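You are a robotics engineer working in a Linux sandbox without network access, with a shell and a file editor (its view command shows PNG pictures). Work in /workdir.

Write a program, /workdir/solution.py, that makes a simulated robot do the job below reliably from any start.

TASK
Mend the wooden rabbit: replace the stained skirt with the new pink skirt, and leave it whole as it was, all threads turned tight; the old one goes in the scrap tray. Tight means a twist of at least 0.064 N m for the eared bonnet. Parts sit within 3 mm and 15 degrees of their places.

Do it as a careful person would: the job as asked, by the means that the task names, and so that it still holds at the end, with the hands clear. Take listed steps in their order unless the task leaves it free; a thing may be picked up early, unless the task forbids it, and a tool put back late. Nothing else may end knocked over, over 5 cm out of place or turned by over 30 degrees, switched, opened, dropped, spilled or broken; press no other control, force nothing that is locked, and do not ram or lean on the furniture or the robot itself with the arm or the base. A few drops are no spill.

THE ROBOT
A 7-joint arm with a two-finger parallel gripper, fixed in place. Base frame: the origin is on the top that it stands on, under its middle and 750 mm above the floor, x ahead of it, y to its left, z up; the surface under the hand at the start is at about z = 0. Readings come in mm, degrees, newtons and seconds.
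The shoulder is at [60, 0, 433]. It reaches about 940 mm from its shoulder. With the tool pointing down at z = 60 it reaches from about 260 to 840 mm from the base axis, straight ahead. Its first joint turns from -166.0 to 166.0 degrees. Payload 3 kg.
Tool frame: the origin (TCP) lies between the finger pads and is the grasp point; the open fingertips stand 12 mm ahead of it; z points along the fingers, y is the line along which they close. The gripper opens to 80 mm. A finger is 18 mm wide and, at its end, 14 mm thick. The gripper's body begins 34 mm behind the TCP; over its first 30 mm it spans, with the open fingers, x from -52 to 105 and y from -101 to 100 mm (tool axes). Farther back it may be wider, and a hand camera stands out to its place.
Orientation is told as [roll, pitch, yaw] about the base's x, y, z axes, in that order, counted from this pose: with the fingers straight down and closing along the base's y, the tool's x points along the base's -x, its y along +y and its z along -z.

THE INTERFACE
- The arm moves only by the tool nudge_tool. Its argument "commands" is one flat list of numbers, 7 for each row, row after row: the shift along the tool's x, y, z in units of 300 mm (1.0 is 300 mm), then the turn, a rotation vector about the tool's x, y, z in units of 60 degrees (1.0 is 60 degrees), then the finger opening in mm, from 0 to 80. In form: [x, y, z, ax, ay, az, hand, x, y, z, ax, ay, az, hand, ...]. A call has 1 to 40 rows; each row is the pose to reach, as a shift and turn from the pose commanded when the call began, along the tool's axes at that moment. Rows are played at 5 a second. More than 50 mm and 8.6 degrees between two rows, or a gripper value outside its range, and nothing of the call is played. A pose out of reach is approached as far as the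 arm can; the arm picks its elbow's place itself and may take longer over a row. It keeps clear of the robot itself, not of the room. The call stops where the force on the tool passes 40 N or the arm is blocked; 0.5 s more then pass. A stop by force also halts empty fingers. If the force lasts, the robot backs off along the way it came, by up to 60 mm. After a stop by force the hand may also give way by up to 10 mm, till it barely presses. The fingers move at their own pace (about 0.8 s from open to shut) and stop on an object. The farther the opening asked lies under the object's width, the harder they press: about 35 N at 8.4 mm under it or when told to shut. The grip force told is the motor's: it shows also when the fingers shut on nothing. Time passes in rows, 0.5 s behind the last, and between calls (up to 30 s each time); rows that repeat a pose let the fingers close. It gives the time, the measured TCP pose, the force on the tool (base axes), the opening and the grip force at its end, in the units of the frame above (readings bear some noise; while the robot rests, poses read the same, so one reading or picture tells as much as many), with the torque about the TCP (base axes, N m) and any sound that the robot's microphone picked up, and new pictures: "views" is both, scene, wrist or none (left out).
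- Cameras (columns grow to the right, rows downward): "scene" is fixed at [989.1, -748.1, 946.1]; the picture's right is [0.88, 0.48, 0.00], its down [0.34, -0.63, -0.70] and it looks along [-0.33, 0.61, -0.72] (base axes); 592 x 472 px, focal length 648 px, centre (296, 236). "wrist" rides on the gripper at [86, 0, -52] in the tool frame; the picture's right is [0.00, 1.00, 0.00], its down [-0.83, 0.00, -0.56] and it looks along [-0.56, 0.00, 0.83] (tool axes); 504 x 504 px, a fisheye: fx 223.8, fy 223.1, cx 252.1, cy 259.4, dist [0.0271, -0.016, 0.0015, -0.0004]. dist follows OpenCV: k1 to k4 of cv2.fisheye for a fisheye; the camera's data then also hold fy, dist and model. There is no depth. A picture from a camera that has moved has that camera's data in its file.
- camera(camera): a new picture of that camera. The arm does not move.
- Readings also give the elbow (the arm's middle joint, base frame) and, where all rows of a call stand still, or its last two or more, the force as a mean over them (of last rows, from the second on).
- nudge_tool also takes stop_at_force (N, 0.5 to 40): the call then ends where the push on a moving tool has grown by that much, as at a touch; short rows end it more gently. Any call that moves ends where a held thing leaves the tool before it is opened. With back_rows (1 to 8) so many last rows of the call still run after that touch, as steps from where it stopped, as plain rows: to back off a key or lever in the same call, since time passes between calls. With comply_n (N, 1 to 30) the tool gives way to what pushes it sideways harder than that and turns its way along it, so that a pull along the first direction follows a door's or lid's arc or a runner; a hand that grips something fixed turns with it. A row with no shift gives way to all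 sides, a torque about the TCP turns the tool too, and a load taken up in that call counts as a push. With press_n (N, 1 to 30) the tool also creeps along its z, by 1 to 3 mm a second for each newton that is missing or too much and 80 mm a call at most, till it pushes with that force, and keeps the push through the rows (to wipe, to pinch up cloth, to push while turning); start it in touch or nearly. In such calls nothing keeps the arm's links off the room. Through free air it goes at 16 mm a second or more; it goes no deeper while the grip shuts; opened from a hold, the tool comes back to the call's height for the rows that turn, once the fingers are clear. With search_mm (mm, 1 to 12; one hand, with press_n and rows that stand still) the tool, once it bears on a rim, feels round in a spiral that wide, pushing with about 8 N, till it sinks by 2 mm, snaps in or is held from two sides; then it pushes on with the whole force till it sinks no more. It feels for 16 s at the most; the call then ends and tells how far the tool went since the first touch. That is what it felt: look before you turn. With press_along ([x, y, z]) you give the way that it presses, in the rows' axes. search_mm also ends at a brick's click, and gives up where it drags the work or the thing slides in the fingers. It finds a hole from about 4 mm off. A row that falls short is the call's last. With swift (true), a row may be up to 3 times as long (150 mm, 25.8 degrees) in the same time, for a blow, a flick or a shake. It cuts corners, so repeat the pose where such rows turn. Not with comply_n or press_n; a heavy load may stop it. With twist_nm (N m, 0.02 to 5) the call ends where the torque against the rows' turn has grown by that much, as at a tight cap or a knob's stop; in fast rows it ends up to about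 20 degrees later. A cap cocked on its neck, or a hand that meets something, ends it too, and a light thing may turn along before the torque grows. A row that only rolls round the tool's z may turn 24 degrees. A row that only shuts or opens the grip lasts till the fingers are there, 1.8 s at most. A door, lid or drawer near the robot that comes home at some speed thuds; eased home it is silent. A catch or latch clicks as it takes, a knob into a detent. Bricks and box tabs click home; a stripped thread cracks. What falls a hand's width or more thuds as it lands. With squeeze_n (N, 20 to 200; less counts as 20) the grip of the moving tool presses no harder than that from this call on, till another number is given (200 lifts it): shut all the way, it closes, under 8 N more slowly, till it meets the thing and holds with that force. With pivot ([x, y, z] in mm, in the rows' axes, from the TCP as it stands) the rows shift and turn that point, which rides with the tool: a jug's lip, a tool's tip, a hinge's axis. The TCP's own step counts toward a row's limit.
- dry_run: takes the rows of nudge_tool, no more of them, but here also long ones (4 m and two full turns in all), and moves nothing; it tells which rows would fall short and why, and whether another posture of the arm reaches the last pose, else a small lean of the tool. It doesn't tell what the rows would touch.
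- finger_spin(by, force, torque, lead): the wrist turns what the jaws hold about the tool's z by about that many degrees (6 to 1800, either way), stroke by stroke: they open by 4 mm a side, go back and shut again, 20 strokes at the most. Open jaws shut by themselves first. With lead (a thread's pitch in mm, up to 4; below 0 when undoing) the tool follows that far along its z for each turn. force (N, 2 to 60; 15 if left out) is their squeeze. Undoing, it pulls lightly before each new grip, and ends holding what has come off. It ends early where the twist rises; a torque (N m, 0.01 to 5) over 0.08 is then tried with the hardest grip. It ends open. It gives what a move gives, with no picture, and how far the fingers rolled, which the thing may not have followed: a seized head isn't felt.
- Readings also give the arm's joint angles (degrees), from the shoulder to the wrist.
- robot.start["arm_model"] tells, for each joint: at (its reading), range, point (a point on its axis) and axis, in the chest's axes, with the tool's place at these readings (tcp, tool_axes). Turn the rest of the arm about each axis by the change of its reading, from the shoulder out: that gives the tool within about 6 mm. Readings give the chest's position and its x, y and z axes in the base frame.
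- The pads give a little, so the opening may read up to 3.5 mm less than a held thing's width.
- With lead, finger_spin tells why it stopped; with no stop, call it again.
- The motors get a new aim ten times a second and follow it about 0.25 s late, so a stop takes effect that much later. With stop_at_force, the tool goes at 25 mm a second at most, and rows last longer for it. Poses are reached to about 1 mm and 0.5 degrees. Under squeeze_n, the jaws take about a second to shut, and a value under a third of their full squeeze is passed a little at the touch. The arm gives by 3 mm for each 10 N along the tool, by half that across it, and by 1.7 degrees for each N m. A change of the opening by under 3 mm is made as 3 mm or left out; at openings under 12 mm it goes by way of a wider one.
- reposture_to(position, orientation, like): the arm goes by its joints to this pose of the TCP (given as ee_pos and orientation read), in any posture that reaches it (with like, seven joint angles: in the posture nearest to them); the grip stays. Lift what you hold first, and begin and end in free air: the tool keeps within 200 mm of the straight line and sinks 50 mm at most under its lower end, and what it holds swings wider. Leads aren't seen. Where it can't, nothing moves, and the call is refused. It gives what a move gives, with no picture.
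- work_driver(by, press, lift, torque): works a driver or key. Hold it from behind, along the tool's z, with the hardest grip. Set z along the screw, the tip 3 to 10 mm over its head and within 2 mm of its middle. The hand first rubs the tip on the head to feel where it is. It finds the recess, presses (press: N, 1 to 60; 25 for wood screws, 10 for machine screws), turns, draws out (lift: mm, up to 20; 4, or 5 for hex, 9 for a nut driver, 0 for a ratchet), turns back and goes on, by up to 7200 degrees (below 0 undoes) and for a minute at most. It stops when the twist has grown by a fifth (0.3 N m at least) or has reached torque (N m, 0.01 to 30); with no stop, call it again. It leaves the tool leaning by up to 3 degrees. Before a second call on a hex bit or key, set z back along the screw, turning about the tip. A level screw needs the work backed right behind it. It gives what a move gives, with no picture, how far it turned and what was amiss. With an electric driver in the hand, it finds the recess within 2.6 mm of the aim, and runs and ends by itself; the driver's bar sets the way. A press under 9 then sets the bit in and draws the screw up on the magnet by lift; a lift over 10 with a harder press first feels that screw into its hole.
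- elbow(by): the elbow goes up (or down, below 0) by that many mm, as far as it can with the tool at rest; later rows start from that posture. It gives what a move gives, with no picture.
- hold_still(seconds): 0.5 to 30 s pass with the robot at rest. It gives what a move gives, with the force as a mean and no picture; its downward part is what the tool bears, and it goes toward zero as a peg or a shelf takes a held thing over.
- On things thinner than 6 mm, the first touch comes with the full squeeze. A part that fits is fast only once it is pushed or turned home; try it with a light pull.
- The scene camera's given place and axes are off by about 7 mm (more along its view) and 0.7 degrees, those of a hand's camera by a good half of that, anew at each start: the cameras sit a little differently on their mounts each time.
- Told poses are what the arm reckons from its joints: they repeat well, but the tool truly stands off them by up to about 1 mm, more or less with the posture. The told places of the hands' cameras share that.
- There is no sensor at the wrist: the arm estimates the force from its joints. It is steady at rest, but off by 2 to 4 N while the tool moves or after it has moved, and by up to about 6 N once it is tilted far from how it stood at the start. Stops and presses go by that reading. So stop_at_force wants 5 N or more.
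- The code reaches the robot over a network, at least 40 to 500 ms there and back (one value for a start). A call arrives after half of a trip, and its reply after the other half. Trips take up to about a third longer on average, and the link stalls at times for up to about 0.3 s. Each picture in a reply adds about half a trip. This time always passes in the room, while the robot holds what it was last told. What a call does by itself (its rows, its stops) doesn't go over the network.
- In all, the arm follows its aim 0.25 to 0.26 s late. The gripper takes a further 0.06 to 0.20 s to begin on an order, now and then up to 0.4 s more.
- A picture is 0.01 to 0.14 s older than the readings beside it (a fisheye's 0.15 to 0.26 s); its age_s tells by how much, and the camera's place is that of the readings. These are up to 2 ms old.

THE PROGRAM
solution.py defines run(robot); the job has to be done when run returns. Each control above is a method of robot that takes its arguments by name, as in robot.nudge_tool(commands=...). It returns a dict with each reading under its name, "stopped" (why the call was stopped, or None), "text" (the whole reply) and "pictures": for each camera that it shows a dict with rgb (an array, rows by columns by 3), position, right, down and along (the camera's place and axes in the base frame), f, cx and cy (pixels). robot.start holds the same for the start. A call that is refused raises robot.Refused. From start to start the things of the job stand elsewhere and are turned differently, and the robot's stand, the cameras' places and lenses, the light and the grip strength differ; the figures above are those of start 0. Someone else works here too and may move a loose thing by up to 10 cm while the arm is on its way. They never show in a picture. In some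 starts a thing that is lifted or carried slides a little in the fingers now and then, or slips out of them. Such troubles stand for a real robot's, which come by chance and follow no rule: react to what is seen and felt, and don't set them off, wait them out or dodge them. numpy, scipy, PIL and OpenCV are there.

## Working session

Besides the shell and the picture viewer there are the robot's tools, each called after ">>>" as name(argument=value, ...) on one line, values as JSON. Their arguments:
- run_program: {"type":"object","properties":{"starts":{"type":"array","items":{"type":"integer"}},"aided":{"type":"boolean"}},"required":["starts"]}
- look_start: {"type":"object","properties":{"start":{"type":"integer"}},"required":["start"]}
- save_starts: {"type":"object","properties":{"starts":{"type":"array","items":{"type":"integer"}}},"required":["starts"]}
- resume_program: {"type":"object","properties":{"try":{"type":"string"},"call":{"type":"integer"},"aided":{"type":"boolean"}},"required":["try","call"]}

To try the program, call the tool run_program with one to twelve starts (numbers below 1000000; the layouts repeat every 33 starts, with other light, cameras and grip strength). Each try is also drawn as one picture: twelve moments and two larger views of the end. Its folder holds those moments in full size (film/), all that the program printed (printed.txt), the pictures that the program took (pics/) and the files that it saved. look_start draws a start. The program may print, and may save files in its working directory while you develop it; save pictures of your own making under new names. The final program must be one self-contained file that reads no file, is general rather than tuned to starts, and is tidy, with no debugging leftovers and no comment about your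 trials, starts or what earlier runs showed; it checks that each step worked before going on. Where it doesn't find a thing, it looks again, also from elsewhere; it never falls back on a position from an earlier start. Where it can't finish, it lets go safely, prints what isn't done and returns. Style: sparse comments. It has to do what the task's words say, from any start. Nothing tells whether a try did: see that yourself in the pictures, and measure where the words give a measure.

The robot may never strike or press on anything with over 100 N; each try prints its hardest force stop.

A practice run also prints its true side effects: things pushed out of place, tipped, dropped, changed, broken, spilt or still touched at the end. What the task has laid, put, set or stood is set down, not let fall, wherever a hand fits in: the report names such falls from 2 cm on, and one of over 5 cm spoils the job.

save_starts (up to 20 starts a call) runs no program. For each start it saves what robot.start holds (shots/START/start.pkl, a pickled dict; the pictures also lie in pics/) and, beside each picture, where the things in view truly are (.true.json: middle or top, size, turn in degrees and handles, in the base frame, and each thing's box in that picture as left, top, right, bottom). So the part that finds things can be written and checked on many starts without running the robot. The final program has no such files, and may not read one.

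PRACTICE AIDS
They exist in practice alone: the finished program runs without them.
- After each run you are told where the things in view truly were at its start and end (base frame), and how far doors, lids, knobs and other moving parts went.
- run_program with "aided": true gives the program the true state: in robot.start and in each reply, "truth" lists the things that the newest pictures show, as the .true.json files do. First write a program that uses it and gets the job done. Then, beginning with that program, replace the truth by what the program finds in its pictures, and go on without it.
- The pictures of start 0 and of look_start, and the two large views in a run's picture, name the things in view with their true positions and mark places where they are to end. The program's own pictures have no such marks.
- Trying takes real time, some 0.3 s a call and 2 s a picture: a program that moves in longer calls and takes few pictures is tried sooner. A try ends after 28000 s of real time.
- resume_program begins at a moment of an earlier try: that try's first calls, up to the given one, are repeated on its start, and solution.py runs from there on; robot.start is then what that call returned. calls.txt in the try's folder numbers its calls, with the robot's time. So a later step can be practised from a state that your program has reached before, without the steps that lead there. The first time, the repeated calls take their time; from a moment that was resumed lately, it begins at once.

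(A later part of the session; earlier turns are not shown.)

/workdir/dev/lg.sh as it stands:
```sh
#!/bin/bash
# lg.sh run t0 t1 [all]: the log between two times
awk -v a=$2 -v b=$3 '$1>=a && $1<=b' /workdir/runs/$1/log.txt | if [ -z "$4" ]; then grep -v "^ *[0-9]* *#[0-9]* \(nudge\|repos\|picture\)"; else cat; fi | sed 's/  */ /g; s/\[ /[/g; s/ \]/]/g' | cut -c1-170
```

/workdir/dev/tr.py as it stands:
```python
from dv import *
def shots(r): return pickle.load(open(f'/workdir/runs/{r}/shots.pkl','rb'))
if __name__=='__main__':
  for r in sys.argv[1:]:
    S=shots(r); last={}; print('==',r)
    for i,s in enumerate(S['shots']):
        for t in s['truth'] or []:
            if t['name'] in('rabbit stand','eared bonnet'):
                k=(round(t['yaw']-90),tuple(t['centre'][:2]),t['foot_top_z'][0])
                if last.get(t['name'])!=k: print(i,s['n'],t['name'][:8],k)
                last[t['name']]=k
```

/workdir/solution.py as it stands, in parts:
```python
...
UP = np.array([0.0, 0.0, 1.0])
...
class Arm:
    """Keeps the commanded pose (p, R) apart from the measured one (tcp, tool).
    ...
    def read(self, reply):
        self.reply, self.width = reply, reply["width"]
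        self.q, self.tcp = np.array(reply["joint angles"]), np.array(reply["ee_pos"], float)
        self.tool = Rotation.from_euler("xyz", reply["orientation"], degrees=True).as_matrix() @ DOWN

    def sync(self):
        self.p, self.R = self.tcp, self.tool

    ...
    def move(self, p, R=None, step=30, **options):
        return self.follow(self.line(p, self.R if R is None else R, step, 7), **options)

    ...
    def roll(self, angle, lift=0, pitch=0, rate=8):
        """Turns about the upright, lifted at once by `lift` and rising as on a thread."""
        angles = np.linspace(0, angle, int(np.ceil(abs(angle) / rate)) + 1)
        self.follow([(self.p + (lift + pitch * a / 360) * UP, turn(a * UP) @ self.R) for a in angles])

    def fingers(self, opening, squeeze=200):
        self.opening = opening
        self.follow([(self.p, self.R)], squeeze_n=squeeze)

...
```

>>> run_program(starts=[7], aided=true)

```text
start 7: the program crashed; ended at 602 s after 267 calls; force stops 0; side effects: none; picture: runs/026_start7/film.png
truly, at the start (base frame, mm): rabbit stand middle [408.0, -72.0, 86.0], turned 8.0 degrees; pink skirt middle [395.0, 54.0, 25.0], turned -40.0 degrees; blue bodice middle [409.0, -76.0, 91.0], turned 8.0 degrees; ruff collar middle [408.0, -72.0, 115.0], turned 8.0 degrees; wooden rabbit head middle [409.0, -76.0, 140.0], turned 8.0 degrees; eared bonnet middle [408.0, -72.0, 194.0], turned 8.0 degrees; stained skirt middle [408.0, -72.0, 47.0], turned 8.0 degrees; scrap tray top [575.0, -10.0, 4.0], turned 0.0 degrees
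truly, at the end (base frame, mm): rabbit stand middle [402.0, -71.0, 86.0], turned 32.0 degrees; pink skirt middle [402.0, -71.0, 47.0], turned 41.0 degrees; blue bodice middle [233.0, -74.0, 19.0], turned 111.0 degrees; ruff collar middle [246.0, 48.0, 5.0], turned 89.0 degrees; wooden rabbit head middle [653.0, 92.0, 20.0], turned 43.0 degrees; eared bonnet middle [485.0, 79.0, 33.0], turned -75.0 degrees; stained skirt middle [586.0, -29.0, 29.0], turned 56.0 degrees; scrap tray top [575.0, -10.0, 4.0], turned 0.0 degrees; scrap tray middle [575.0, -10.0, 11.0], turned 0.0 degrees; ball of yarn middle [452.0, 201.0, 48.0], turned -173.0 degrees; ball of yarn middle [516.0, 270.0, 101.0], turned -163.0 degrees; ball of yarn middle [603.0, 222.0, 55.0], turned 9.0 degrees
truly, parts that move: doll ear turns from -60 (shut) to 60 (open) degrees: 0.1 at the start, 0.1 to 0.1 on the way, 0.1 at the end; doll ear turns from -60 (shut) to 60 (open) degrees: 0.1 at the start, 0.1 to 0.1 on the way, 0.1 at the end; far doll arm turns from -40 (shut) to 170 (open) degrees: 0 at the start, 0 to 0 on the way, 0 at the end; doll ear turns from -60 (shut) to 60 (open) degrees: 0.1 at the start, 0.1 to 0.1 on the way, 0.1 at the end
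the bonnet is still on its thread; trying again
the part slipped in the fingers; trying again
Traceback (most recent call last):
  File "solution.py", line 1776, in run
    try: _run(_Robot(robot))
         ~~~~^^^^^^^^^^^^^^^
  File "solution.py", line 1708, in run
    job.work()
    ~~~~~~~~^^
  File "solution.py", line 1391, in work
    while self.step():
          ~~~~~~~~~^^
  File "solution.py", line 1413, in step
    self.put_on()
    ~~~~~~~~~~~^^
  File "solution.py", line 1760, in g
    try: return f(self,*a,**k)
                ~^^^^^^^^^^^^^
  File "solution.py", line 1652, in put_on
    self.measure_top()
    ~~~~~~~~~~~~~~~~^^
  File "solution.py", line 1659, in measure_top
    score, trial = self.match([view], group, play)
                   ~~~~~~~~~~^^^^^^^^^^^^^^^^^^^^^
  File "solution.py", line 1750, in _match2
    sc,tr=_match(self,views,group,play,*a,**k)
          ~~~~~~^^^^^^^^^^^^^^^^^^^^^^^^^^^^^^
  File "solution.py", line 1267, in match
    outline = fit(views, [trial], play, others, windows=windows, frame=frame)[0]
              ~~~^^^^^^^^^^^^^^^^^^^^^^^^^^^^^^^^^^^^^^^^^^^^^^^^^^^^^^^^^^^^
  File "solution.py", line 480, in fit
    J = np.stack([np.concatenate(misses(0.01 * e)[1]) - errors for e in np.eye(len(x))], 1) / 0.01
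        ~~~~~~~~^^^^^^^^^^^^^^^^^^^^^^^^^^^^^^^^^^^^^^^^^^^^^^^^^^^^^^^^^^^^^^^^^^^^^^^^^^^
ValueError: need at least one array to stack
```

```bash
cd /workdir; (cd dev; python tr.py 026_start7); dev/lg.sh 026_start7 50 215 all | grep -v picture | cut -c1-150 | head -80
```

```text
== 026_start7
0 1 rabbit s (-82, (408.0, -72.0), 0.0)
0 1 eared bo (-82, (408.0, -72.0), 161.0)
10 68 rabbit s (-57, (407.0, -71.0), 15.0)
10 68 eared bo (-62, (407.0, -71.0), 178.0)
11 76 rabbit s (-57, (407.0, -72.0), 0.0)
11 76 eared bo (-62, (407.0, -72.0), 164.0)
13 93 rabbit s (-55, (407.0, -71.0), 0.0)
13 93 eared bo (-242, (406.0, -72.0), 178.0)
14 97 eared bo (-242, (459.0, -44.0), 177.0)
15 100 eared bo (-165, (485.0, 79.0), 110.0)
16 108 eared bo (-165, (485.0, 79.0), 0.0)
29 181 rabbit s (-58, (402.0, -70.0), 0.0)
43 267 rabbit s (-58, (402.0, -71.0), 0.0)
 66 #26 repos 0 [426.2, 99.0, 297.7] F [-1.7, -0.1, 1.2] Tz 0.14 w 80.0 [-47 -21 62 150 28 56 -29] 
 69 #27 repos 0 [467.5, -63.0, 217.3] F [-1.1, -0.3, -0.3] Tz 0.16 w 80.0 [-101 -29 100 150 53 37 -54] 
 69 went way 0 of 13 cost 2.4 heading -172 dip 90 dq [0 1 0 0 -1 -1 1]
 70 #28 nudge 1 [467.3, -63.3, 216.9] F [-0.7, 0.3, -0.5] Tz 0.09 w 50.0 [-101 -29 100 150 53 37 -54] 
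 72 match1 1.55 mv [0.5 -0. 0.] stand at [409 -71 0] err [0.6 0.8 0.] f -82 df -1 tilt 0/0
 74 #31 nudge 1 [468.4, -63.2, 216.9] F [-1.4, 0.1, -1.2] Tz 0.19 w 50.0 [-101 -30 100 150 54 37 -54] 
 78 #32 nudge 12 f7 [408.7, -70.7, 216.7] F [0.3, -1.0, -0.6] Tz 0.33 w 50.0 [-87 -27 88 160 55 34 -57] 
 79 match1 1.49 mv [-0.2 -0.1 0.] stand at [408 -71 0] err [0.3 0.7 0.] f -82 df -0 tilt 0/0
 82 #35 nudge 1 [408.7, -70.7, 216.7] F [0.4, -1.1, -0.5] Tz 0.31 w 50.0 [-87 -27 88 160 55 34 -57] 
 84 #36 nudge 4 f7 [408.3, -71.5, 199.5] F [-1.0, -0.4, 0.7] Tz 0.47 w 50.0 [-95 -24 96 160 56 30 -58] 
 85 #37 nudge 1 [408.2, -71.6, 200.3] F [-1.4, -0.4, 0.0] Tz 0.41 w 50.0 [-94 -25 95 160 56 30 -58] 
 87 #38 nudge 1 [408.2, -72.0, 200.2] F [-1.1, -2.0, 0.1] Tz 0.46 w 5.9 [-94 -25 95 160 56 30 -58] 
 89 #39 nudge 6 [408.9, -71.3, 200.5] F [-0.1, -0.3, 4.3] Tz 0.43 w 5.9 [-95 -17 94 161 45 24 -91] 
 91 #40 nudge 1 [408.9, -71.2, 200.4] F [-0.9, -0.5, 0.0] Tz 0.42 w 49.6 [-95 -17 94 161 45 24 -91] 
 94 #41 nudge 10 [408.6, -70.5, 200.6] F [-1.2, -0.4, -1.0] Tz 0.34 w 49.6 [-91 -48 95 157 75 50 72] 
 96 #42 nudge 1 [408.8, -70.9, 200.2] F [0.2, -1.3, -0.9] Tz 0.27 w 5.9 [-92 -48 96 157 75 50 71] 
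 102 #43 nudge 24 [408.8, -70.9, 200.7] F [0.3, 0.7, 6.9] Tz 0.32 w 5.9 [-95 -18 94 161 46 25 -92] 
 104 #44 nudge 1 [408.7, -70.9, 200.6] F [-0.8, -0.8, 1.1] Tz 0.33 w 50.2 [-95 -18 94 161 46 25 -92] 
 107 #45 nudge 10 [408.8, -70.5, 200.5] F [-2.0, -1.2, 0.7] Tz 0.41 w 50.2 [-92 -48 95 157 75 50 72] 
 109 #46 nudge 1 [408.8, -70.8, 200.4] F [-0.4, -2.3, 0.9] Tz 0.44 w 5.9 [-92 -48 95 157 75 50 71] 
 115 #47 nudge 24 [408.8, -71.0, 200.9] F [-1.5, 0.6, 4.8] Tz 0.1 w 5.9 [-94 -18 94 161 47 25 -93] 
 117 #48 nudge 1 [408.7, -71.0, 200.8] F [-0.8, -0.4, -0.3] Tz 0.1 w 49.6 [-94 -18 94 161 47 25 -92] 
 120 #49 nudge 10 [408.7, -70.8, 200.9] F [-1.7, -1.0, 0.2] Tz 0.45 w 49.6 [-91 -49 95 157 76 51 72] 
 121 #50 nudge 1 [408.7, -71.0, 200.8] F [-1.5, -1.6, 0.3] Tz 0.43 w 5.9 [-91 -49 95 157 76 51 71] 
 127 #51 nudge 24 [408.8, -70.9, 201.4] F [1.7, 1.0, 4.2] Tz 0.35 w 5.9 [-94 -19 94 161 48 26 -93] 
 129 #52 nudge 1 [408.9, -70.9, 201.4] F [-0.5, -1.0, 0.1] Tz 0.32 w 50.2 [-94 -19 94 161 48 26 -93] 
 132 #53 nudge 10 [408.4, -70.6, 201.2] F [-0.5, -0.7, -1.2] Tz 0.37 w 50.2 [-91 -50 95 157 76 51 72] 
 134 #54 nudge 1 [408.4, -70.8, 201.5] F [0.4, -1.9, -0.9] Tz 0.3 w 5.9 [-91 -49 95 157 75 51 71] 
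 140 #55 nudge 24 [408.9, -70.8, 201.9] F [-0.2, 0.0, 3.7] Tz 0.35 w 5.9 [-94 -20 94 160 51 27 -94] 
 142 #56 nudge 1 [408.9, -70.9, 201.8] F [-1.2, -1.6, -0.4] Tz 0.32 w 50.0 [-94 -20 94 160 50 27 -95] 
 145 #57 nudge 10 [408.2, -71.1, 202.0] F [-0.3, -0.2, -0.6] Tz 0.22 w 50.0 [-91 -50 95 157 76 52 71] 
 147 #58 nudge 1 [408.3, -71.3, 201.9] F [0.7, -1.0, -0.7] Tz 0.23 w 5.9 [-91 -50 95 157 76 52 71] 
 153 #59 nudge 24 [409.1, -70.5, 202.4] F [1.7, -1.7, 3.9] Tz 0.05 w 5.9 [-93 -22 94 160 52 28 -96] 
 155 #60 nudge 1 [409.1, -70.5, 202.4] F [-0.6, -1.9, 0.5] Tz 0.03 w 50.4 [-93 -22 94 160 52 28 -96] 
 158 #61 nudge 10 [408.7, -71.0, 202.3] F [0.0, -0.5, -0.3] Tz 0.27 w 50.4 [-91 -51 95 157 76 53 71] 
 160 #62 nudge 1 [408.7, -71.0, 202.3] F [-0.3, -0.2, -0.2] Tz 0.27 w 5.9 [-91 -51 95 157 76 53 71] 
 164 #63 nudge 15 [408.9, -71.0, 202.6] F [1.1, 0.0, 2.8] Tz 0.4 w 5.9 [-92 -38 95 158 68 41 -30] 
 169 #64 nudge 20 [408.6, -70.7, 202.8] F [-1.5, -0.6, -8.5] Tz 0.32 w 5.9 [-93 -26 94 160 58 32 -79] 
 170 #65 nudge 1 [408.2, -70.8, 203.0] F [-1.4, -0.3, -8.8] Tz 0.37 w 5.9 [-93 -26 94 160 58 32 -79] 
 172 #66 nudge 7 [408.0, -70.5, 217.7] F [-1.1, -2.2, -10.7] Tz 0.25 w 5.9 [-87 -29 88 160 56 35 -78] 
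 174 match1 1.16 mv [-0.2 1.2 0.] stand at [408 -70 12] err [1.2 0.8 -3.4] f -57 df -25 tilt 0/0
 174 match1 0.00 mv [0.4 1. 0.] stand at [409 -70 0] err [1.7 0.6 -15.] f -57 df -25 tilt 0/0
 179 #69 nudge 16 [407.9, -71.5, 202.9] F [-0.8, -0.1, -6.8] Tz 0.24 w 5.9 [-93 -26 94 160 58 32 -79] 
 179 TROUBLE in take_off Trouble('the bonnet is still on its thread')
 179 RECOVER cpu 21
 183 #71 nudge 1 [409.0, -71.1, 202.0] F [-0.7, -1.8, 1.7] Tz 0.47 w 65.5 [-94 -26 95 159 58 32 -79] 
 185 #72 nudge 4 f9 [408.6, -71.0, 216.8] F [-0.9, -1.0, -1.6] Tz 0.09 w 65.5 [-87 -28 88 160 56 35 -78] 
 185 TAKE_OFF bonnet cpu 21
 186 #73 repos 0 [461.3, -43.3, 216.9] F [-2.1, -1.9, -0.3] Tz 0.33 w 65.5 [-94 -37 98 150 61 43 -76] 
 186 went way 1 of 17 cost 1.5 heading -152 dip 90 dq [-1 2 0 0 -2 -2 1]
 188 #74 nudge 1 [461.1, -43.3, 216.9] F [-2.1, -1.8, -0.2] Tz 0.33 w 49.6 [-94 -37 97 150 62 43 -76] 
 189 match1 1.59 mv [-1.2 -0.1 0.] stand at [407 -71 0] err [0.2 0.5 0.] f -57 df -25 tilt 0/0
 192 #77 nudge 1 [460.0, -43.3, 217.1] F [-1.3, -0.6, -0.2] Tz 0.37 w 49.6 [-94 -37 97 151 62 43 -77] 
 195 #78 nudge 13 f7 [407.5, -71.3, 216.3] F [0.8, -0.6, -0.9] Tz 0.52 w 49.6 [-88 -35 89 159 64 40 -83] 
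 197 match1 1.35 mv [-0.4 0. 0.] stand at [407 -71 0] err [-0.2 0.5 0.] f -57 df -25 tilt 0/0
 199 #81 nudge 1 [407.6, -71.3, 216.4] F [0.8, -0.5, -0.8] Tz 0.53 w 49.6 [-88 -35 89 159 64 40 -83] 
 201 #82 nudge 3 f7 [407.3, -71.4, 203.2] F [-1.2, -0.9, 0.4] Tz 0.44 w 49.6 [-92 -34 94 159 66 38 -84] 
 202 #83 nudge 1 [406.3, -71.5, 202.2] F [-0.1, -1.2, 0.8] Tz 0.48 w 49.6 [-92 -34 95 159 65 38 -84] 
 204 #84 nudge 1 [406.6, -71.8, 202.2] F [0.6, -2.8, 0.6] Tz 0.47 w 5.9 [-92 -34 95 159 65 38 -84] 
 208 #85 nudge 14 [406.7, -71.9, 204.3] F [-1.0, -0.6, -0.1] Tz 0.22 w 5.9 [-91 -14 88 162 39 23 -166] 
 209 #86 nudge 1 [406.7, -71.9, 204.2] F [-1.1, -0.7, 0.0] Tz 0.23 w 50.4 [-91 -14 88 162 39 23 -166] 
 212 #87 nudge 10 [406.9, -71.2, 202.8] F [-1.2, 0.3, -0.5] Tz 0.28 w 50.4 [-91 -47 95 158 74 49 -8] 
 214 #88 nudge 1 [406.7, -71.3, 202.9] F [-0.6, 0.4, 0.0] Tz 0.31 w 5.9 [-91 -46 95 158 74 49 -8] 
```

```bash
cd /workdir; dev/lg.sh 024_start3 110 150 all | grep -v picture | cut -c1-150 | tail -12; dev/lg.sh 025_start1 120 140 all | grep -v picture | cut -c1-150 | tail -8;  sed -n 60,66p runs/026_start7/calls.txt | cut -c1-200; ls dev
```

```text
 134 #60 nudge 1 [634.0, -61.2, 197.8] F [-0.1, 0.0, 3.7] Tz -0.17 w 6.0 [27 31 -33 120 28 36 30] 
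 137 #61 nudge 7 f7 [633.6, -61.4, 210.3] F [0.3, 0.7, -0.6] Tz -0.33 w 6.0 [28 29 -34 121 26 37 31] 
 138 match1 0.00 mv [-1.1 1.1 0.] stand at [633 -60 7] err [-1.1 0.7 7.2] f 17 df -1 tilt 0/0
 138 match1 1.41 mv [0.3 -0.2 0.] stand at [634 -62 0] err [0.2 -0.6 0.] f 17 df -1 tilt 0/0
 139 #64 nudge 1 f7 [633.6, -61.4, 210.3] F [0.5, 0.6, -0.5] Tz -0.33 w 6.0 [28 29 -34 121 26 37 31] 
 140 #65 nudge 3 [649.2, -119.3, 211.0] F [0.5, 0.4, -0.4] Tz -0.1 w 6.0 [24 34 -37 115 30 42 44] 
 140 PARK held bonnet cpu 20
 142 match1 1.40 mv [0.9 -0.6 0.1] bonnet at [650 -120 178] err [-0.1 -1.1 0.5] f 16 df 0 tilt 0/0
 147 #68 repos 0 [621.4, -458.7, 150.3] F [-0.3, -0.5, 0.0] Tz 0.0 w 6.0 [-18 57 -27 80 29 50 82] 
 147 went way 0 of 378 cost 4.3 heading 45 dip 91 dq [0 0 1 0 0 0 0]
 148 match1 1.39 mv [0.3 0.2 -0.3] bonnet at [621 -460 116] err [0.1 -1. 0.3] f -45 df 1 tilt 0/1
 149 #71 nudge 1 [621.4, -458.9, 150.2] F [0.0, -0.8, -0.2] Tz -0.18 w 6.0 [-18 57 -27 80 29 51 81] 
 134 #63 nudge 20 [719.0, -57.8, 203.8] F [0.7, 0.6, 0.7] Tz 0.05 w 6.1 [-27 39 24 101 -22 44 -101] 
 135 #64 nudge 1 [719.0, -57.8, 204.0] F [0.6, 0.5, 0.7] Tz 0.06 w 6.1 [-27 39 24 101 -22 44 -101] 
 137 #65 nudge 7 [717.9, -57.9, 216.6] F [0.1, 1.2, 0.1] Tz 0.03 w 6.1 [-27 38 24 101 -21 45 -102] 
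 138 match1 0.00 mv [0.4 -0.8 0.] stand at [719 -59 12] err [-0.2 -0.8 11.6] f 0 df -1 tilt 0/0
 138 match1 1.38 mv [0.1 0.5 -0.] stand at [718 -58 0] err [-0.5 0.5 0.] f 0 df -0 tilt 0/0
 139 #68 nudge 1 f7 [718.0, -58.0, 216.5] F [0.2, 1.2, 0.2] Tz 0.04 w 6.1 [-27 38 24 101 -21 45 -102] 
 140 #69 nudge 3 [718.9, 1.7, 217.3] F [0.3, -0.8, 0.0] Tz -0.03 w 6.1 [-19 37 22 102 -18 45 -78] 
 140 PARK held bonnet cpu 20
60 154.8 s nudge_tool
61 157.9 s nudge_tool
62 159.7 s nudge_tool
63 163.7 s nudge_tool
64 168.7 s nudge_tool
65 170.0 s nudge_tool
66 172.4 s nudge_tool
a1.py
a2.py
a3.py
around.sh
base0.py
c1.py
c10.py
c11.py
c12.py
c13.py
c14.py
c2.py
c3.py
c4.py
c5.py
c6.py
c7.py
c8.py
c9.py
cal.pkl
collect.py
collect2.py
collect3.py
collect4.py
dv.py
e1.py
e10.py
e11.py
e12.py
e2.py
e3.py
e4.py
e5.py
e6.py
e7.py
e8.py
e9.py
ev.sh
lg.sh
lib.py
m1.py
m2.py
mk.sh
o.png
p1.py
p2.py
p3.py
p4.py
p5.py
p6.py
p7.py
p8.py
room0.pkl
room10.pkl
room11.pkl
room12.pkl
room15.pkl
room25.pkl
room30.pkl
room8.pkl
shape.py
sol.py
summ.py
tail.py
tr.py
vz.py
```

```bash
cd /workdir; cat > dev/x1.py <<'E'


def run(robot):
    arm = Arm.__new__(Arm); arm.robot=robot; arm.opening=0; arm.least=-1; arm.read(robot.start); arm.sync()
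    def tell(tag):
        r=robot.camera(camera="wrist")
        print(tag,arm.tcp[2],arm.reply['force'],[(t['name'][:8],t['yaw'],t['foot_top_z'][0]) for t in r['truth'] if t['name'] in('rabbit stand','eared bonnet')])
    tell('start')
    arm.roll(125,LIFT,1); tell('1065')
    arm.roll(15,0,1,3); tell('1080')
    arm.roll(10,0,1,3); tell('1090')
    arm.roll(25,0,1,3); tell('1115')
    arm.move(arm.p+2*UP,step=1); tell('up2')
    arm.move(arm.p+12*UP,step=2); tell('up14')
LIFT=-1.3
E
cat src/*.py dev/x1.py > solution.py
```

```text
(no output)
```

>>> resume_program(try="026_start7", call=62, aided=true)

```text
start 7: the program ran to its end; ended at 181 s after 13 calls; force stops 0; side effects: bunny hat is still touched; picture: runs/027_start7/film.png
truly, at the start (base frame, mm): rabbit stand middle [408.0, -72.0, 86.0], turned 8.0 degrees; pink skirt middle [395.0, 54.0, 25.0], turned -40.0 degrees; blue bodice middle [409.0, -76.0, 91.0], turned 8.0 degrees; ruff collar middle [408.0, -72.0, 115.0], turned 8.0 degrees; wooden rabbit head middle [409.0, -76.0, 140.0], turned 8.0 degrees; eared bonnet middle [408.0, -72.0, 194.0], turned 8.0 degrees; stained skirt middle [408.0, -72.0, 47.0], turned 8.0 degrees; scrap tray top [575.0, -10.0, 4.0], turned 0.0 degrees
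truly, at the end (base frame, mm): rabbit stand middle [409.0, -71.0, 86.0], turned 9.0 degrees; pink skirt middle [395.0, 54.0, 25.0], turned -40.0 degrees; blue bodice middle [409.0, -75.0, 91.0], turned 9.0 degrees; ruff collar middle [409.0, -71.0, 115.0], turned 9.0 degrees; wooden rabbit head middle [409.0, -75.0, 140.0], turned 9.0 degrees; eared bonnet middle [408.0, -71.0, 210.0], turned 43.0 degrees; stained skirt middle [409.0, -71.0, 47.0], turned 9.0 degrees; scrap tray top [575.0, -10.0, 4.0], turned 0.0 degrees; scrap tray middle [575.0, -10.0, 11.0], turned 0.0 degrees; ball of yarn middle [451.0, 202.0, 49.0], turned -173.0 degrees; ball of yarn middle [517.0, 270.0, 104.0], turned -160.0 degrees; ball of yarn middle [603.0, 223.0, 55.0], turned 9.0 degrees; wicker basket middle [520.0, 260.0, 43.0], turned -172.0 degrees; ball of yarn middle [436.0, 313.0, 53.0], turned 20.0 degrees
truly, parts that move: far doll arm turns from -40 (shut) to 170 (open) degrees: 0 at the start, 0 to 0 on the way, 0 at the end
start 202.6 [-0.3, -0.2, -0.2] [('rabbit s', 9.0, 0.0), ('eared bo', -132.0, 163.0)]
1065 202.9 [-2.9, 0.1, 3.9] [('rabbit s', 9.0, 0.0), ('eared bo', -7.0, 164.0)]
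1080 203.0 [-2.1, 0.3, 4.2] [('rabbit s', 9.0, 0.0), ('eared bo', 8.0, 164.0)]
1090 203.1 [-1.9, 0.0, 3.3] [('rabbit s', 9.0, 0.0), ('eared bo', 18.0, 164.0)]
1115 203.1 [-0.9, -1.3, 3.2] [('rabbit s', 9.0, 0.0), ('eared bo', 43.0, 164.0)]
up2 203.8 [-1.3, -1.7, -1.1] [('rabbit s', 9.0, 0.0), ('eared bo', 43.0, 165.0)]
up14 215.5 [-0.8, -1.3, -1.7] [('rabbit s', 9.0, 0.0), ('eared bo', 43.0, 176.0)]
```

```bash
cd /workdir; python - <<'E'
s=open('dev/x1.py').read()
s=s.replace("    arm.move(arm.p+2*UP","""    for k in range(3):
        arm.fingers(50); arm.roll(-175,-LIFT,rate=20); arm.fingers(0); tell('regrip')
        arm.roll(175,LIFT,0); tell('+175')
    arm.move(arm.p+2*UP""").replace('LIFT=-1.3','LIFT=-2.2')
open('dev/x1.py','w').write(s)
E
cat src/*.py dev/x1.py > solution.py
```

```text
(no output)
```

>>> resume_program(try="026_start7", call=62, aided=true)

```text
start 7: the program ran to its end; ended at 223 s after 31 calls; force stops 0; side effects: bunny hat is still touched; picture: runs/028_start7/film.png
truly, at the start (base frame, mm): rabbit stand middle [408.0, -72.0, 86.0], turned 8.0 degrees; pink skirt middle [395.0, 54.0, 25.0], turned -40.0 degrees; blue bodice middle [409.0, -76.0, 91.0], turned 8.0 degrees; ruff collar middle [408.0, -72.0, 115.0], turned 8.0 degrees; wooden rabbit head middle [409.0, -76.0, 140.0], turned 8.0 degrees; eared bonnet middle [408.0, -72.0, 194.0], turned 8.0 degrees; stained skirt middle [408.0, -72.0, 47.0], turned 8.0 degrees; scrap tray top [575.0, -10.0, 4.0], turned 0.0 degrees
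truly, at the end (base frame, mm): rabbit stand middle [409.0, -71.0, 86.0], turned 10.0 degrees; pink skirt middle [395.0, 54.0, 25.0], turned -40.0 degrees; blue bodice middle [409.0, -75.0, 91.0], turned 10.0 degrees; ruff collar middle [409.0, -71.0, 115.0], turned 10.0 degrees; wooden rabbit head middle [409.0, -75.0, 140.0], turned 10.0 degrees; eared bonnet middle [408.0, -71.0, 209.0], turned -137.0 degrees; stained skirt middle [409.0, -71.0, 47.0], turned 10.0 degrees; scrap tray top [575.0, -10.0, 4.0], turned 0.0 degrees; scrap tray middle [575.0, -10.0, 11.0], turned 0.0 degrees; ball of yarn middle [451.0, 202.0, 49.0], turned -173.0 degrees; ball of yarn middle [517.0, 270.0, 104.0], turned -160.0 degrees; ball of yarn middle [603.0, 223.0, 55.0], turned 9.0 degrees; wicker basket middle [520.0, 260.0, 43.0], turned -172.0 degrees; ball of yarn middle [436.0, 313.0, 53.0], turned 20.0 degrees
start 202.6 [-0.3, -0.2, -0.2] [('rabbit s', 9.0, 0.0), ('eared bo', -132.0, 163.0)]
1065 202.9 [-4.1, 0.5, 7.6] [('rabbit s', 9.0, 0.0), ('eared bo', -7.0, 164.0)]
1080 202.9 [-0.5, 1.7, 6.6] [('rabbit s', 9.0, 0.0), ('eared bo', 8.0, 164.0)]
1090 203.0 [-3.0, 0.5, 6.0] [('rabbit s', 9.0, 0.0), ('eared bo', 18.0, 164.0)]
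1115 202.9 [-2.5, -0.4, 7.0] [('rabbit s', 9.0, 0.0), ('eared bo', 43.0, 164.0)]
regrip 203.4 [-1.0, -0.5, 1.2] [('rabbit s', 9.0, 0.0), ('eared bo', 48.0, 164.0)]
+175 203.3 [-1.3, -1.4, 7.4] [('rabbit s', 9.0, 0.0), ('eared bo', -137.0, 164.0)]
regrip 203.4 [0.0, -0.7, -0.6] [('rabbit s', 9.0, 0.0), ('eared bo', -132.0, 164.0)]
+175 203.3 [-1.6, 0.1, 5.9] [('rabbit s', 9.0, 0.0), ('eared bo', 43.0, 164.0)]
regrip 202.9 [-0.8, 0.4, 0.1] [('rabbit s', 9.0, 0.0), ('eared bo', 48.0, 164.0)]
+175 203.0 [-3.3, 0.2, 6.8] [('rabbit s', 10.0, 0.0), ('eared bo', -138.0, 164.0)]
up2 203.1 [-1.1, -0.6, -0.1] [('rabbit s', 10.0, 0.0), ('eared bo', -137.0, 164.0)]
up14 215.2 [-1.8, -0.7, -1.4] [('rabbit s', 10.0, 0.0), ('eared bo', -137.0, 176.0)]
```

```bash
cd /workdir; dev/lg.sh 026_start7 215 620 | grep -v "went way" | cut -c1-120
```

```text
 222 match1 0.00 mv [-0.4 0.1 0.] stand at [406 -71 11] err [-0.7 -0.4 11.2] f -55 df -27 tilt 0/0
 222 match1 1.23 mv [-0.1 1. 0.] stand at [407 -70 0] err [-0.3 0.5 0.] f -55 df -27 tilt 0/0
 226 PARK held bonnet cpu 22
 228 match1 1.48 mv [-0.4 0.7 0.9] bonnet at [459 -44 177] err [0.3 0. 0.3] f -242 df -0 tilt 0/0
 236 match1 1.53 mv [0.9 0. 0.4] bonnet at [486 80 111] err [0.7 -0.1 1.4] f -165 df 0 tilt 1/1
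 253 match1 1.33 mv [0.1 1.1 0.] bonnet at [485 80 0] err [0.2 1.2 0.] f -165 df -0 tilt 0/0
 253 TAKE_OFF head cpu 25
 264 match1 1.34 mv [0.2 1.6 0.] stand at [407 -70 0] err [-0.1 1.1 0.] f -55 df -27 tilt 0/0
 271 match1 1.42 mv [0. 0.2 0.] stand at [407 -70 0] err [-0.1 1.3 0.] f -55 df -27 tilt 0/0
 286 PARK held head cpu 26
 287 match1 1.37 mv [0.1 1.8 -1.4] head at [417 -137 194] err [-0.1 1.5 5.] f -54 df -31 tilt 3/5
 295 match1 1.51 mv [0.2 -0.3 -0.3] head at [651 92 128] err [-0. 1.2 2.7] f -47 df -33 tilt 1/2
 316 match1 1.44 mv [0.5 1.5 0.] head at [651 96 0] err [0.3 0.9 0.] f -47 df -34 tilt 0/0
 316 TAKE_OFF collar cpu 29
 322 match1 1.38 mv [-0.2 -0.5 0.] stand at [407 -70 0] err [-0.3 0.8 0.] f -55 df -26 tilt 0/0
 330 match1 1.49 mv [0.3 -0. 0.] stand at [407 -70 0] err [0. 0.8 0.] f -55 df -26 tilt 0/0
 345 PARK held collar cpu 30
 347 match1 1.46 mv [-0.3 0.6 1.5] collar at [463 -110 203] err [-0.6 0.7 1.2] f -55 df -26 tilt 1/0
 357 match1 1.57 mv [0.3 0.3 -0.4] collar at [246 50 136] err [-0.5 0.7 2.1] f -1 df -30 tilt 3/4
 377 match1 1.77 mv [-0.2 -0.3 0.] collar at [245 49 0] err [-0.9 0.8 0.] f -1 df -30 tilt 0/0
 377 TAKE_OFF bodice cpu 32
 385 match1 1.26 mv [-0.9 0.4 0.] stand at [406 -70 0] err [-0.9 1.2 0.] f -55 df -24 tilt 0/0
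 392 match1 1.36 mv [0.2 -0.3 0.] stand at [406 -70 0] err [-0.7 0.9 0.] f -55 df -22 tilt 0/0
 409 TROUBLE in take_off Slip('the part slipped in the fingers')
 409 RECOVER held bodice cpu 33
 413 PARK held bodice cpu 33
 415 match1 1.02 mv [0.6 0.7 -7.] bodice at [406 -69 180] err [2. 1.7 6.1] f -27 df -51 tilt 1/7
 415 match1 0.00 mv [-1.3 4.8 -4.9] bodice at [408 -83 188] err [2. -2.2 14.4] f -27 df -53 tilt 33/7
 415 match1 0.00 mv [-0.8 2.8 -0.3] bodice at [408 -81 190] err [1.8 -1.6 16.3] f -27 df -51 tilt 28/7
 415 match1 0.80 mv [-1. 4.1 2.6] bodice at [407 -75 191] err [2.1 -0.6 17.1] f -27 df -55 tilt 13/7
 415 match1 0.88 mv [0.1 0.3 2.7] bodice at [407 -74 190] err [2.2 -0.2 16.] f -27 df -57 tilt 10/7
 415 match1 1.02 mv [0.6 0.7 -7.] bodice at [406 -69 180] err [2. 1.7 6.1] f -27 df -51 tilt 1/7
 415 match1 0.90 mv [1.5 -3.1 -6.4] bodice at [406 -68 181] err [2. 2.2 7.3] f -27 df -51 tilt 2/7
 415 match1 0.00 mv [1.1 -4.2 -4.4] bodice at [405 -64 185] err [0.9 2.1 10.7] f -27 df -51 tilt 13/7
 415 match1 0.00 mv [-0.2 1.7 -2.6] bodice at [402 -54 189] err [-0.2 6.6 14.8] f -27 df -53 tilt 32/7
 415 match1 0.00 mv [0.4 -1.9 -6.] bodice at [402 -53 188] err [-0.2 6.6 14.4] f -27 df -51 tilt 34/7
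 415 match1 0.00 mv [-0.9 4.8 0.3] bodice at [409 -83 186] err [2.1 -2.3 11.5] f -27 df -50 tilt 34/7
 415 match1 0.00 mv [-0.2 1.3 2.9] bodice at [408 -82 185] err [2. -2. 11.4] f -27 df -50 tilt 32/7
 415 match1 0.97 mv [-1.7 8.4 -2.9] bodice at [406 -71 178] err [1.9 0.8 3.7] f -27 df -52 tilt 4/7
 415 match1 1.01 mv [-0.4 4.5 -1.7] bodice at [406 -70 178] err [2. 1.1 3.7] f -27 df -51 tilt 2/7
 415 match1 1.03 mv [0.5 0.2 -1.3] bodice at [406 -69 178] err [1.9 1.3 3.8] f -27 df -51 tilt 1/7
 415 match1 0.97 mv [1.2 -3.8 -1.2] bodice at [406 -68 178] err [1.8 1.7 4.4] f -27 df -43 tilt 2/7
 415 match1 0.95 mv [1.5 -6.9 -3.] bodice at [405 -67 178] err [1.6 2.2 4.1] f -27 df -43 tilt 5/7
 415 match1 0.00 mv [-0.3 1.8 3.9] bodice at [402 -54 187] err [-0. 6.4 13.3] f -27 df -52 tilt 34/7
 415 match1 0.00 mv [0.1 -1.8 0.5] bodice at [402 -53 187] err [0. 6.4 12.9] f -27 df -50 tilt 35/7
 415 match1 0.00 mv [0.2 2.1 1.7] bodice at [410 -85 178] err [2.3 -3. 4.] f -27 df -48 tilt 42/7
 415 match1 0.00 mv [0.5 4.1 -0.2] bodice at [409 -79 173] err [1.9 -0.8 -0.7] f -27 df -43 tilt 28/7
 415 match1 0.00 mv [-0.2 7. 3.] bodice at [407 -72 174] err [2.4 0.1 0.5] f -27 df -45 tilt 6/7
 415 match1 0.89 mv [0. 3.6 5.4] bodice at [407 -71 176] err [2.2 0.6 1.8] f -27 df -45 tilt 3/7
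 415 match1 1.03 mv [0.6 -0.5 6.7] bodice at [406 -70 177] err [2. 1. 2.8] f -27 df -43 tilt 2/7
 415 match1 0.97 mv [1.1 -3.1 5.1] bodice at [406 -67 176] err [1.9 1.8 1.8] f -27 df -43 tilt 4/7
 415 match1 1.06 mv [0.8 -3.4 -1.] bodice at [404 -63 171] err [1.3 3.2 -2.9] f -27 df -47 tilt 12/7
 415 match1 0.00 mv [-1.3 2.7 2.6] bodice at [401 -53 177] err [-0.1 8.6 3.] f -27 df -44 tilt 30/7
 415 match1 0.00 mv [-1.4 -0.2 0.9] bodice at [400 -52 178] err [0.3 6.8 4.3] f -27 df -42 tilt 42/7
 415 match1 0.92 mv [1.2 4.6 -4.3] bodice at [411 -83 162] err [2.4 -1.7 -12.1] f -27 df -42 tilt 38/7
 415 match1 0.00 mv [1.5 1. -0.4] bodice at [410 -82 163] err [2.4 -1.6 -10.9] f -27 df -42 tilt 36/7
 415 match1 0.00 mv [0.4 3.7 5.8] bodice at [408 -75 167] err [1.8 0. -6.6] f -27 df -42 tilt 17/7
 415 match1 0.00 mv [0.9 -0.1 6.8] bodice at [407 -74 167] err [1.7 0.2 -6.9] f -27 df -41 tilt 14/7
 415 match1 0.00 mv [-0.1 1.8 6.2] bodice at [405 -68 166] err [1.6 1.7 -7.7] f -27 df -46 tilt 4/7
 415 match1 0.00 mv [0.5 -1.4 2.3] bodice at [405 -66 163] err [1.7 1.3 -11.] f -27 df -47 tilt 10/7
 415 match1 1.03 mv [1.4 -5.9 -0.] bodice at [405 -66 162] err [1.6 1.2 -11.9] f -27 df -49 tilt 11/7
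 415 match1 0.00 mv [-1.5 4.3 4.5] bodice at [401 -51 169] err [-0.2 8.4 -5.1] f -27 df -46 tilt 36/7
 415 match1 0.00 mv [-1.2 1.1 0.2] bodice at [400 -50 168] err [-0.3 8.2 -6.4] f -27 df -46 tilt 40/7
 415 match1 0.95 mv [1.8 3.4 3.6] bodice at [411 -84 159] err [2.3 -2.3 -15.1] f -27 df -40 tilt 41/7
 415 match1 0.00 mv [2.2 -0. 7.2] bodice at [411 -84 160] err [2.4 -2.1 -14.3] f -27 df -40 tilt 39/7
 415 match1 0.00 mv [1.3 -0.9 9.1] bodice at [409 -80 160] err [1.7 -1. -14.4] f -27 df -41 tilt 29/7
 415 match1 0.00 mv [-0.4 2. 3.] bodice at [406 -72 152] err [1.2 0.8 -21.6] f -27 df -46 tilt 9/7
 415 match1 0.00 mv [0.1 -0.7 3.1] bodice at [406 -70 152] err [1.7 -0.3 -21.8] f -27 df -51 tilt 2/7
 415 match1 0.00 mv [0.3 -1.3 3.9] bodice at [405 -66 154] err [1.6 0.5 -20.4] f -27 df -49 tilt 13/7
 415 match1 0.00 mv [1. -5.6 0.2] bodice at [404 -65 151] err [1.5 0.4 -22.6] f -27 df -49 tilt 14/7
 415 match1 0.00 mv [1. -6.4 -1.2] bodice at [403 -62 152] err [1. 2. -21.8] f -27 df -46 tilt 21/7
 415 match1 0.00 mv [-1.3 2.5 5.7] bodice at [400 -49 162] err [-0.2 8.2 -11.9] f -27 df -46 tilt 46/7
 425 match1 1.17 mv [1.1 -0.2 -1.2] bodice at [231 -71 113] err [0.5 1.8 5.7] f 21 df -44 tilt 2/7
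 425 match1 0.00 mv [-2.5 1.4 -0.9] bodice at [248 -81 121] err [8.5 -2.9 13.8] f 21 df -52 tilt 34/7
 425 match1 0.92 mv [-9.4 4.4 1.9] bodice at [236 -76 120] err [2.7 -0.1 13.2] f 21 df -55 tilt 14/7
 425 match1 0.96 mv [-5.4 2.8 5.4] bodice at [235 -74 121] err [2. 0.6 14.2] f 21 df -55 tilt 12/7
 425 match1 1.09 mv [-1.3 0.3 6.8] bodice at [234 -74 121] err [1.5 0.8 14.1] f 21 df -58 tilt 10/7
 425 match1 1.17 mv [1.1 -0.2 -1.2] bodice at [231 -71 113] err [0.5 1.8 5.7] f 21 df -44 tilt 2/7
 425 match1 1.08 mv [5.2 -2.9 -1.9] bodice at [230 -71 113] err [0. 1.9 5.7] f 21 df -43 tilt 2/7
 425 match1 1.15 mv [1.4 -0.5 2.2] bodice at [221 -66 119] err [-4.9 4.9 11.6] f 21 df -50 tilt 15/7
 425 match1 0.00 mv [2. -1.3 2.2] bodice at [217 -64 121] err [-6.9 5.8 14.4] f 21 df -48 tilt 22/7
 425 match1 0.00 mv [2.1 -1.5 2.] bodice at [212 -61 125] err [-8.9 7. 17.9] f 21 df -49 tilt 31/7
 425 match1 0.00 mv [-3.8 1.4 -2.9] bodice at [246 -81 111] err [8.3 -3.1 3.8] f 21 df -55 tilt 31/7
 425 match1 0.00 mv [-1.6 0.3 -0.] bodice at [244 -80 110] err [7.6 -2.7 3.2] f 21 df -55 tilt 24/7
 425 match1 0.00 mv [-1.2 0.9 6.9] bodice at [240 -76 115] err [4.7 -0.7 7.7] f 21 df -53 tilt 17/7
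 425 match1 1.07 mv [-3.6 2.3 3.6] bodice at [232 -72 110] err [0.9 1.4 2.9] f 21 df -52 tilt 4/7
 425 match1 1.12 mv [-1.1 0.7 -2.6] bodice at [229 -70 103] err [-0.2 1.9 -3.7] f 21 df -46 tilt 3/7
 425 match1 1.04 mv [2.1 -1.3 -1.5] bodice at [227 -69 105] err [-0.9 2.2 -1.9] f 21 df -48 tilt 8/7
 425 match1 0.00 mv [3.2 -1.4 3.6] bodice at [223 -66 112] err [-3.3 4. 5.] f 21 df -50 tilt 14/7
 425 match1 0.00 mv [3.9 -2.5 2.6] bodice at [219 -65 114] err [-5.1 4.8 6.7] f 21 df -48 tilt 22/7
 425 match1 0.00 mv [2.5 -1.8 1.8] bodice at [213 -62 117] err [-8. 6.3 9.6] f 21 df -49 tilt 33/7
 425 match1 0.00 mv [-4.1 2.8 3.4] bodice at [246 -80 108] err [4. -1. 1.1] f 21 df -48 tilt 45/7
 425 match1 0.00 mv [-0.6 1.2 8.2] bodice at [245 -79 109] err [3.9 -0.7 2.4] f 21 df -47 tilt 41/7
 425 match1 0.00 mv [-3.9 3.3 1.2] bodice at [237 -74 100] err [3.9 0.1 -7.1] f 21 df -45 tilt 10/7
 425 match1 0.00 mv [0.2 0.5 4.1] bodice at [236 -74 101] err [1.3 0.9 -5.5] f 21 df -42 tilt 14/7
 425 match1 1.08 mv [-0.6 0.4 4.] bodice at [230 -71 101] err [0.1 1.7 -6.1] f 21 df -46 tilt 3/7
 425 match1 1.01 mv [3.3 -2. 4.6] bodice at [228 -70 102] err [-0.6 1.9 -4.8] f 21 df -48 tilt 5/7
 425 match1 0.00 mv [5.5 -2.8 3.9] bodice at [225 -68 103] err [-1.3 2.8 -3.8] f 21 df -50 tilt 13/7
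 425 match1 0.00 mv [4.6 -3.1 2.4] bodice at [219 -65 105] err [-4.1 4. -2.5] f 21 df -48 tilt 23/7
 425 match1 0.00 mv [-0.5 0.1 0.2] bodice at [210 -60 106] err [-9.9 7.4 -0.9] f 21 df -50 tilt 38/7
 425 match1 0.00 mv [0.3 0.3 -2.1] bodice at [251 -82 93] err [9.2 -3.3 -14.4] f 21 df -51 tilt 43/7
 425 match1 0.00 mv [-0.4 2.5 -0.9] bodice at [245 -78 90] err [6. -0.9 -16.6] f 21 df -44 tilt 32/7
 425 match1 0.00 mv [-0.8 2. 8.2] bodice at [240 -75 97] err [2.5 0.5 -10.1] f 21 df -43 tilt 24/7
 425 match1 0.00 mv [0.5 0.7 11.3] bodice at [236 -73 99] err [1.7 0.9 -8.4] f 21 df -42 tilt 14/7
 425 match1 0.00 mv [-0.7 0.3 9.1] bodice at [229 -71 96] err [0.3 1.5 -11.] f 21 df -51 tilt 3/7
 425 match1 0.00 mv [2.9 -1.5 0.8] bodice at [228 -70 88] err [-0.4 2. -18.6] f 21 df -51 tilt 7/7
 425 match1 0.00 mv [8.3 -4.5 -0.9] bodice at [228 -70 88] err [-0.1 1.7 -18.5] f 21 df -50 tilt 8/7
 425 match1 0.00 mv [-0.2 0.1 0.7] bodice at [215 -62 93] err [-7. 5.8 -14.1] f 21 df -50 tilt 31/7
 425 match1 0.00 mv [-1.6 0.6 0.7] bodice at [209 -59 97] err [-10. 7.4 -10.5] f 21 df -50 tilt 43/7
 425 match1 0.00 mv [3.2 0.3 1.6] bodice at [253 -82 85] err [10.9 -3.9 -21.7] f 21 df -46 tilt 46/7
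 425 match1 0.00 mv [2.5 0.8 0.2] bodice at [248 -79 80] err [8. -2.5 -26.5] f 21 df -42 tilt 35/7
 425 match1 0.00 mv [2. 0.4 9.8] bodice at [243 -77 88] err [3. -0.1 -19.4] f 21 df -40 tilt 33/7
 425 match1 0.00 mv [-1.4 0.2 2.6] bodice at [234 -74 79] err [0.7 0.8 -28.1] f 21 df -55 tilt 12/7
 425 match1 0.00 mv [1.1 -1. -1.5] bodice at [231 -72 74] err [-0.2 1.3 -32.6] f 21 df -55 tilt 5/7
 425 match1 0.00 mv [3. -1.8 -0.1] bodice at [228 -70 77] err [-1. 2.1 -30.4] f 21 df -50 tilt 5/7
 425 match1 0.00 mv [6.7 -3.5 -0.3] bodice at [226 -69 78] err [-1.5 2.4 -28.9] f 21 df -51 tilt 9/7
 425 match1 0.00 mv [-0.6 0.1 0.7] bodice at [214 -62 82] err [-6.7 5.5 -25.1] f 21 df -51 tilt 34/7
 425 match1 0.00 mv [0.3 -0.3 0.8] bodice at [211 -60 86] err [-8.5 6.5 -21.4] f 21 df -51 tilt 41/7
 447 match1 1.22 mv [-0.7 -3.3 0.] bodice at [229 -75 0] err [-0.1 0.8 0.] f 21 df -42 tilt 0/0
 447 TAKE_OFF stained skirt cpu 41
 455 match1 1.26 mv [-4.7 0.8 0.] stand at [402 -69 0] err [-0.3 0.7 0.] f -58 df -19 tilt 0/0
 462 match1 1.51 mv [0.4 -0.4 0.] stand at [402 -70 0] err [0. 0.3 0.] f -58 df -19 tilt 0/0
 484 SCRAP held stained skirt cpu 42
 486 match1 1.41 mv [0.1 0.1 -0.7] stained skirt at [418 -138 195] err [-0.3 0.9 -0.9] f -58 df -19 tilt 1/1
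 491 match1 1.68 mv [-0.6 -1.1 0.] tray at [574.5 -10.4 0.] f-0
 498 match1 1.69 mv [0. 0.7 0.] tray at [574.5 -9.7 0.] f-0
 516 match1 1.46 mv [4.1 -6.4 -0.] stained skirt at [586 -29 4] err [-0.1 0.1 -0.] f -34 df -27 tilt 0/0
 516 FETCH pink skirt cpu 42
 527 match1 1.63 mv [0.8 0.1 0.] pink skirt at [395 55 0] err [0.1 1. 0.] f -130 df 135 tilt 0/0
 534 match1 1.64 mv [0.1 0.1 0.] pink skirt at [395 55 0] err [0.2 1.2 0.] f -130 df 135 tilt 0/0
 548 PUT_ON held pink skirt cpu 43
 550 match1 1.48 mv [-0.1 0.7 -1.5] pink skirt at [396 56 128] err [0.4 0.8 -1.4] f -130 df 136 tilt 1/0
 562 match1 1.50 mv [0.1 1.8 -1.1] pink skirt at [417 -136 193] err [-0.5 0.5 -0.8] f -46 df 135 tilt 1/1
 562 match1 1.59 mv [-0.6 -0.2 0.] stand at [401 -70 0] err [-0.6 0.1 0.] f -58 df -19 tilt 0/0
 570 match1 1.57 mv [0. -0.1 0.1] pink skirt at [401 -70 193] err [-0.6 1.2 -0.7] f -47 df 137 tilt 0/1
 572 THREAD held pink skirt cpu 45
 601 match1 1.41 mv [0.3 0.1 -0.] stand at [402 -70 0] err [-0.3 1.2 0.] f -58 df -16 tilt 0/0
 601 END cpu 45
```

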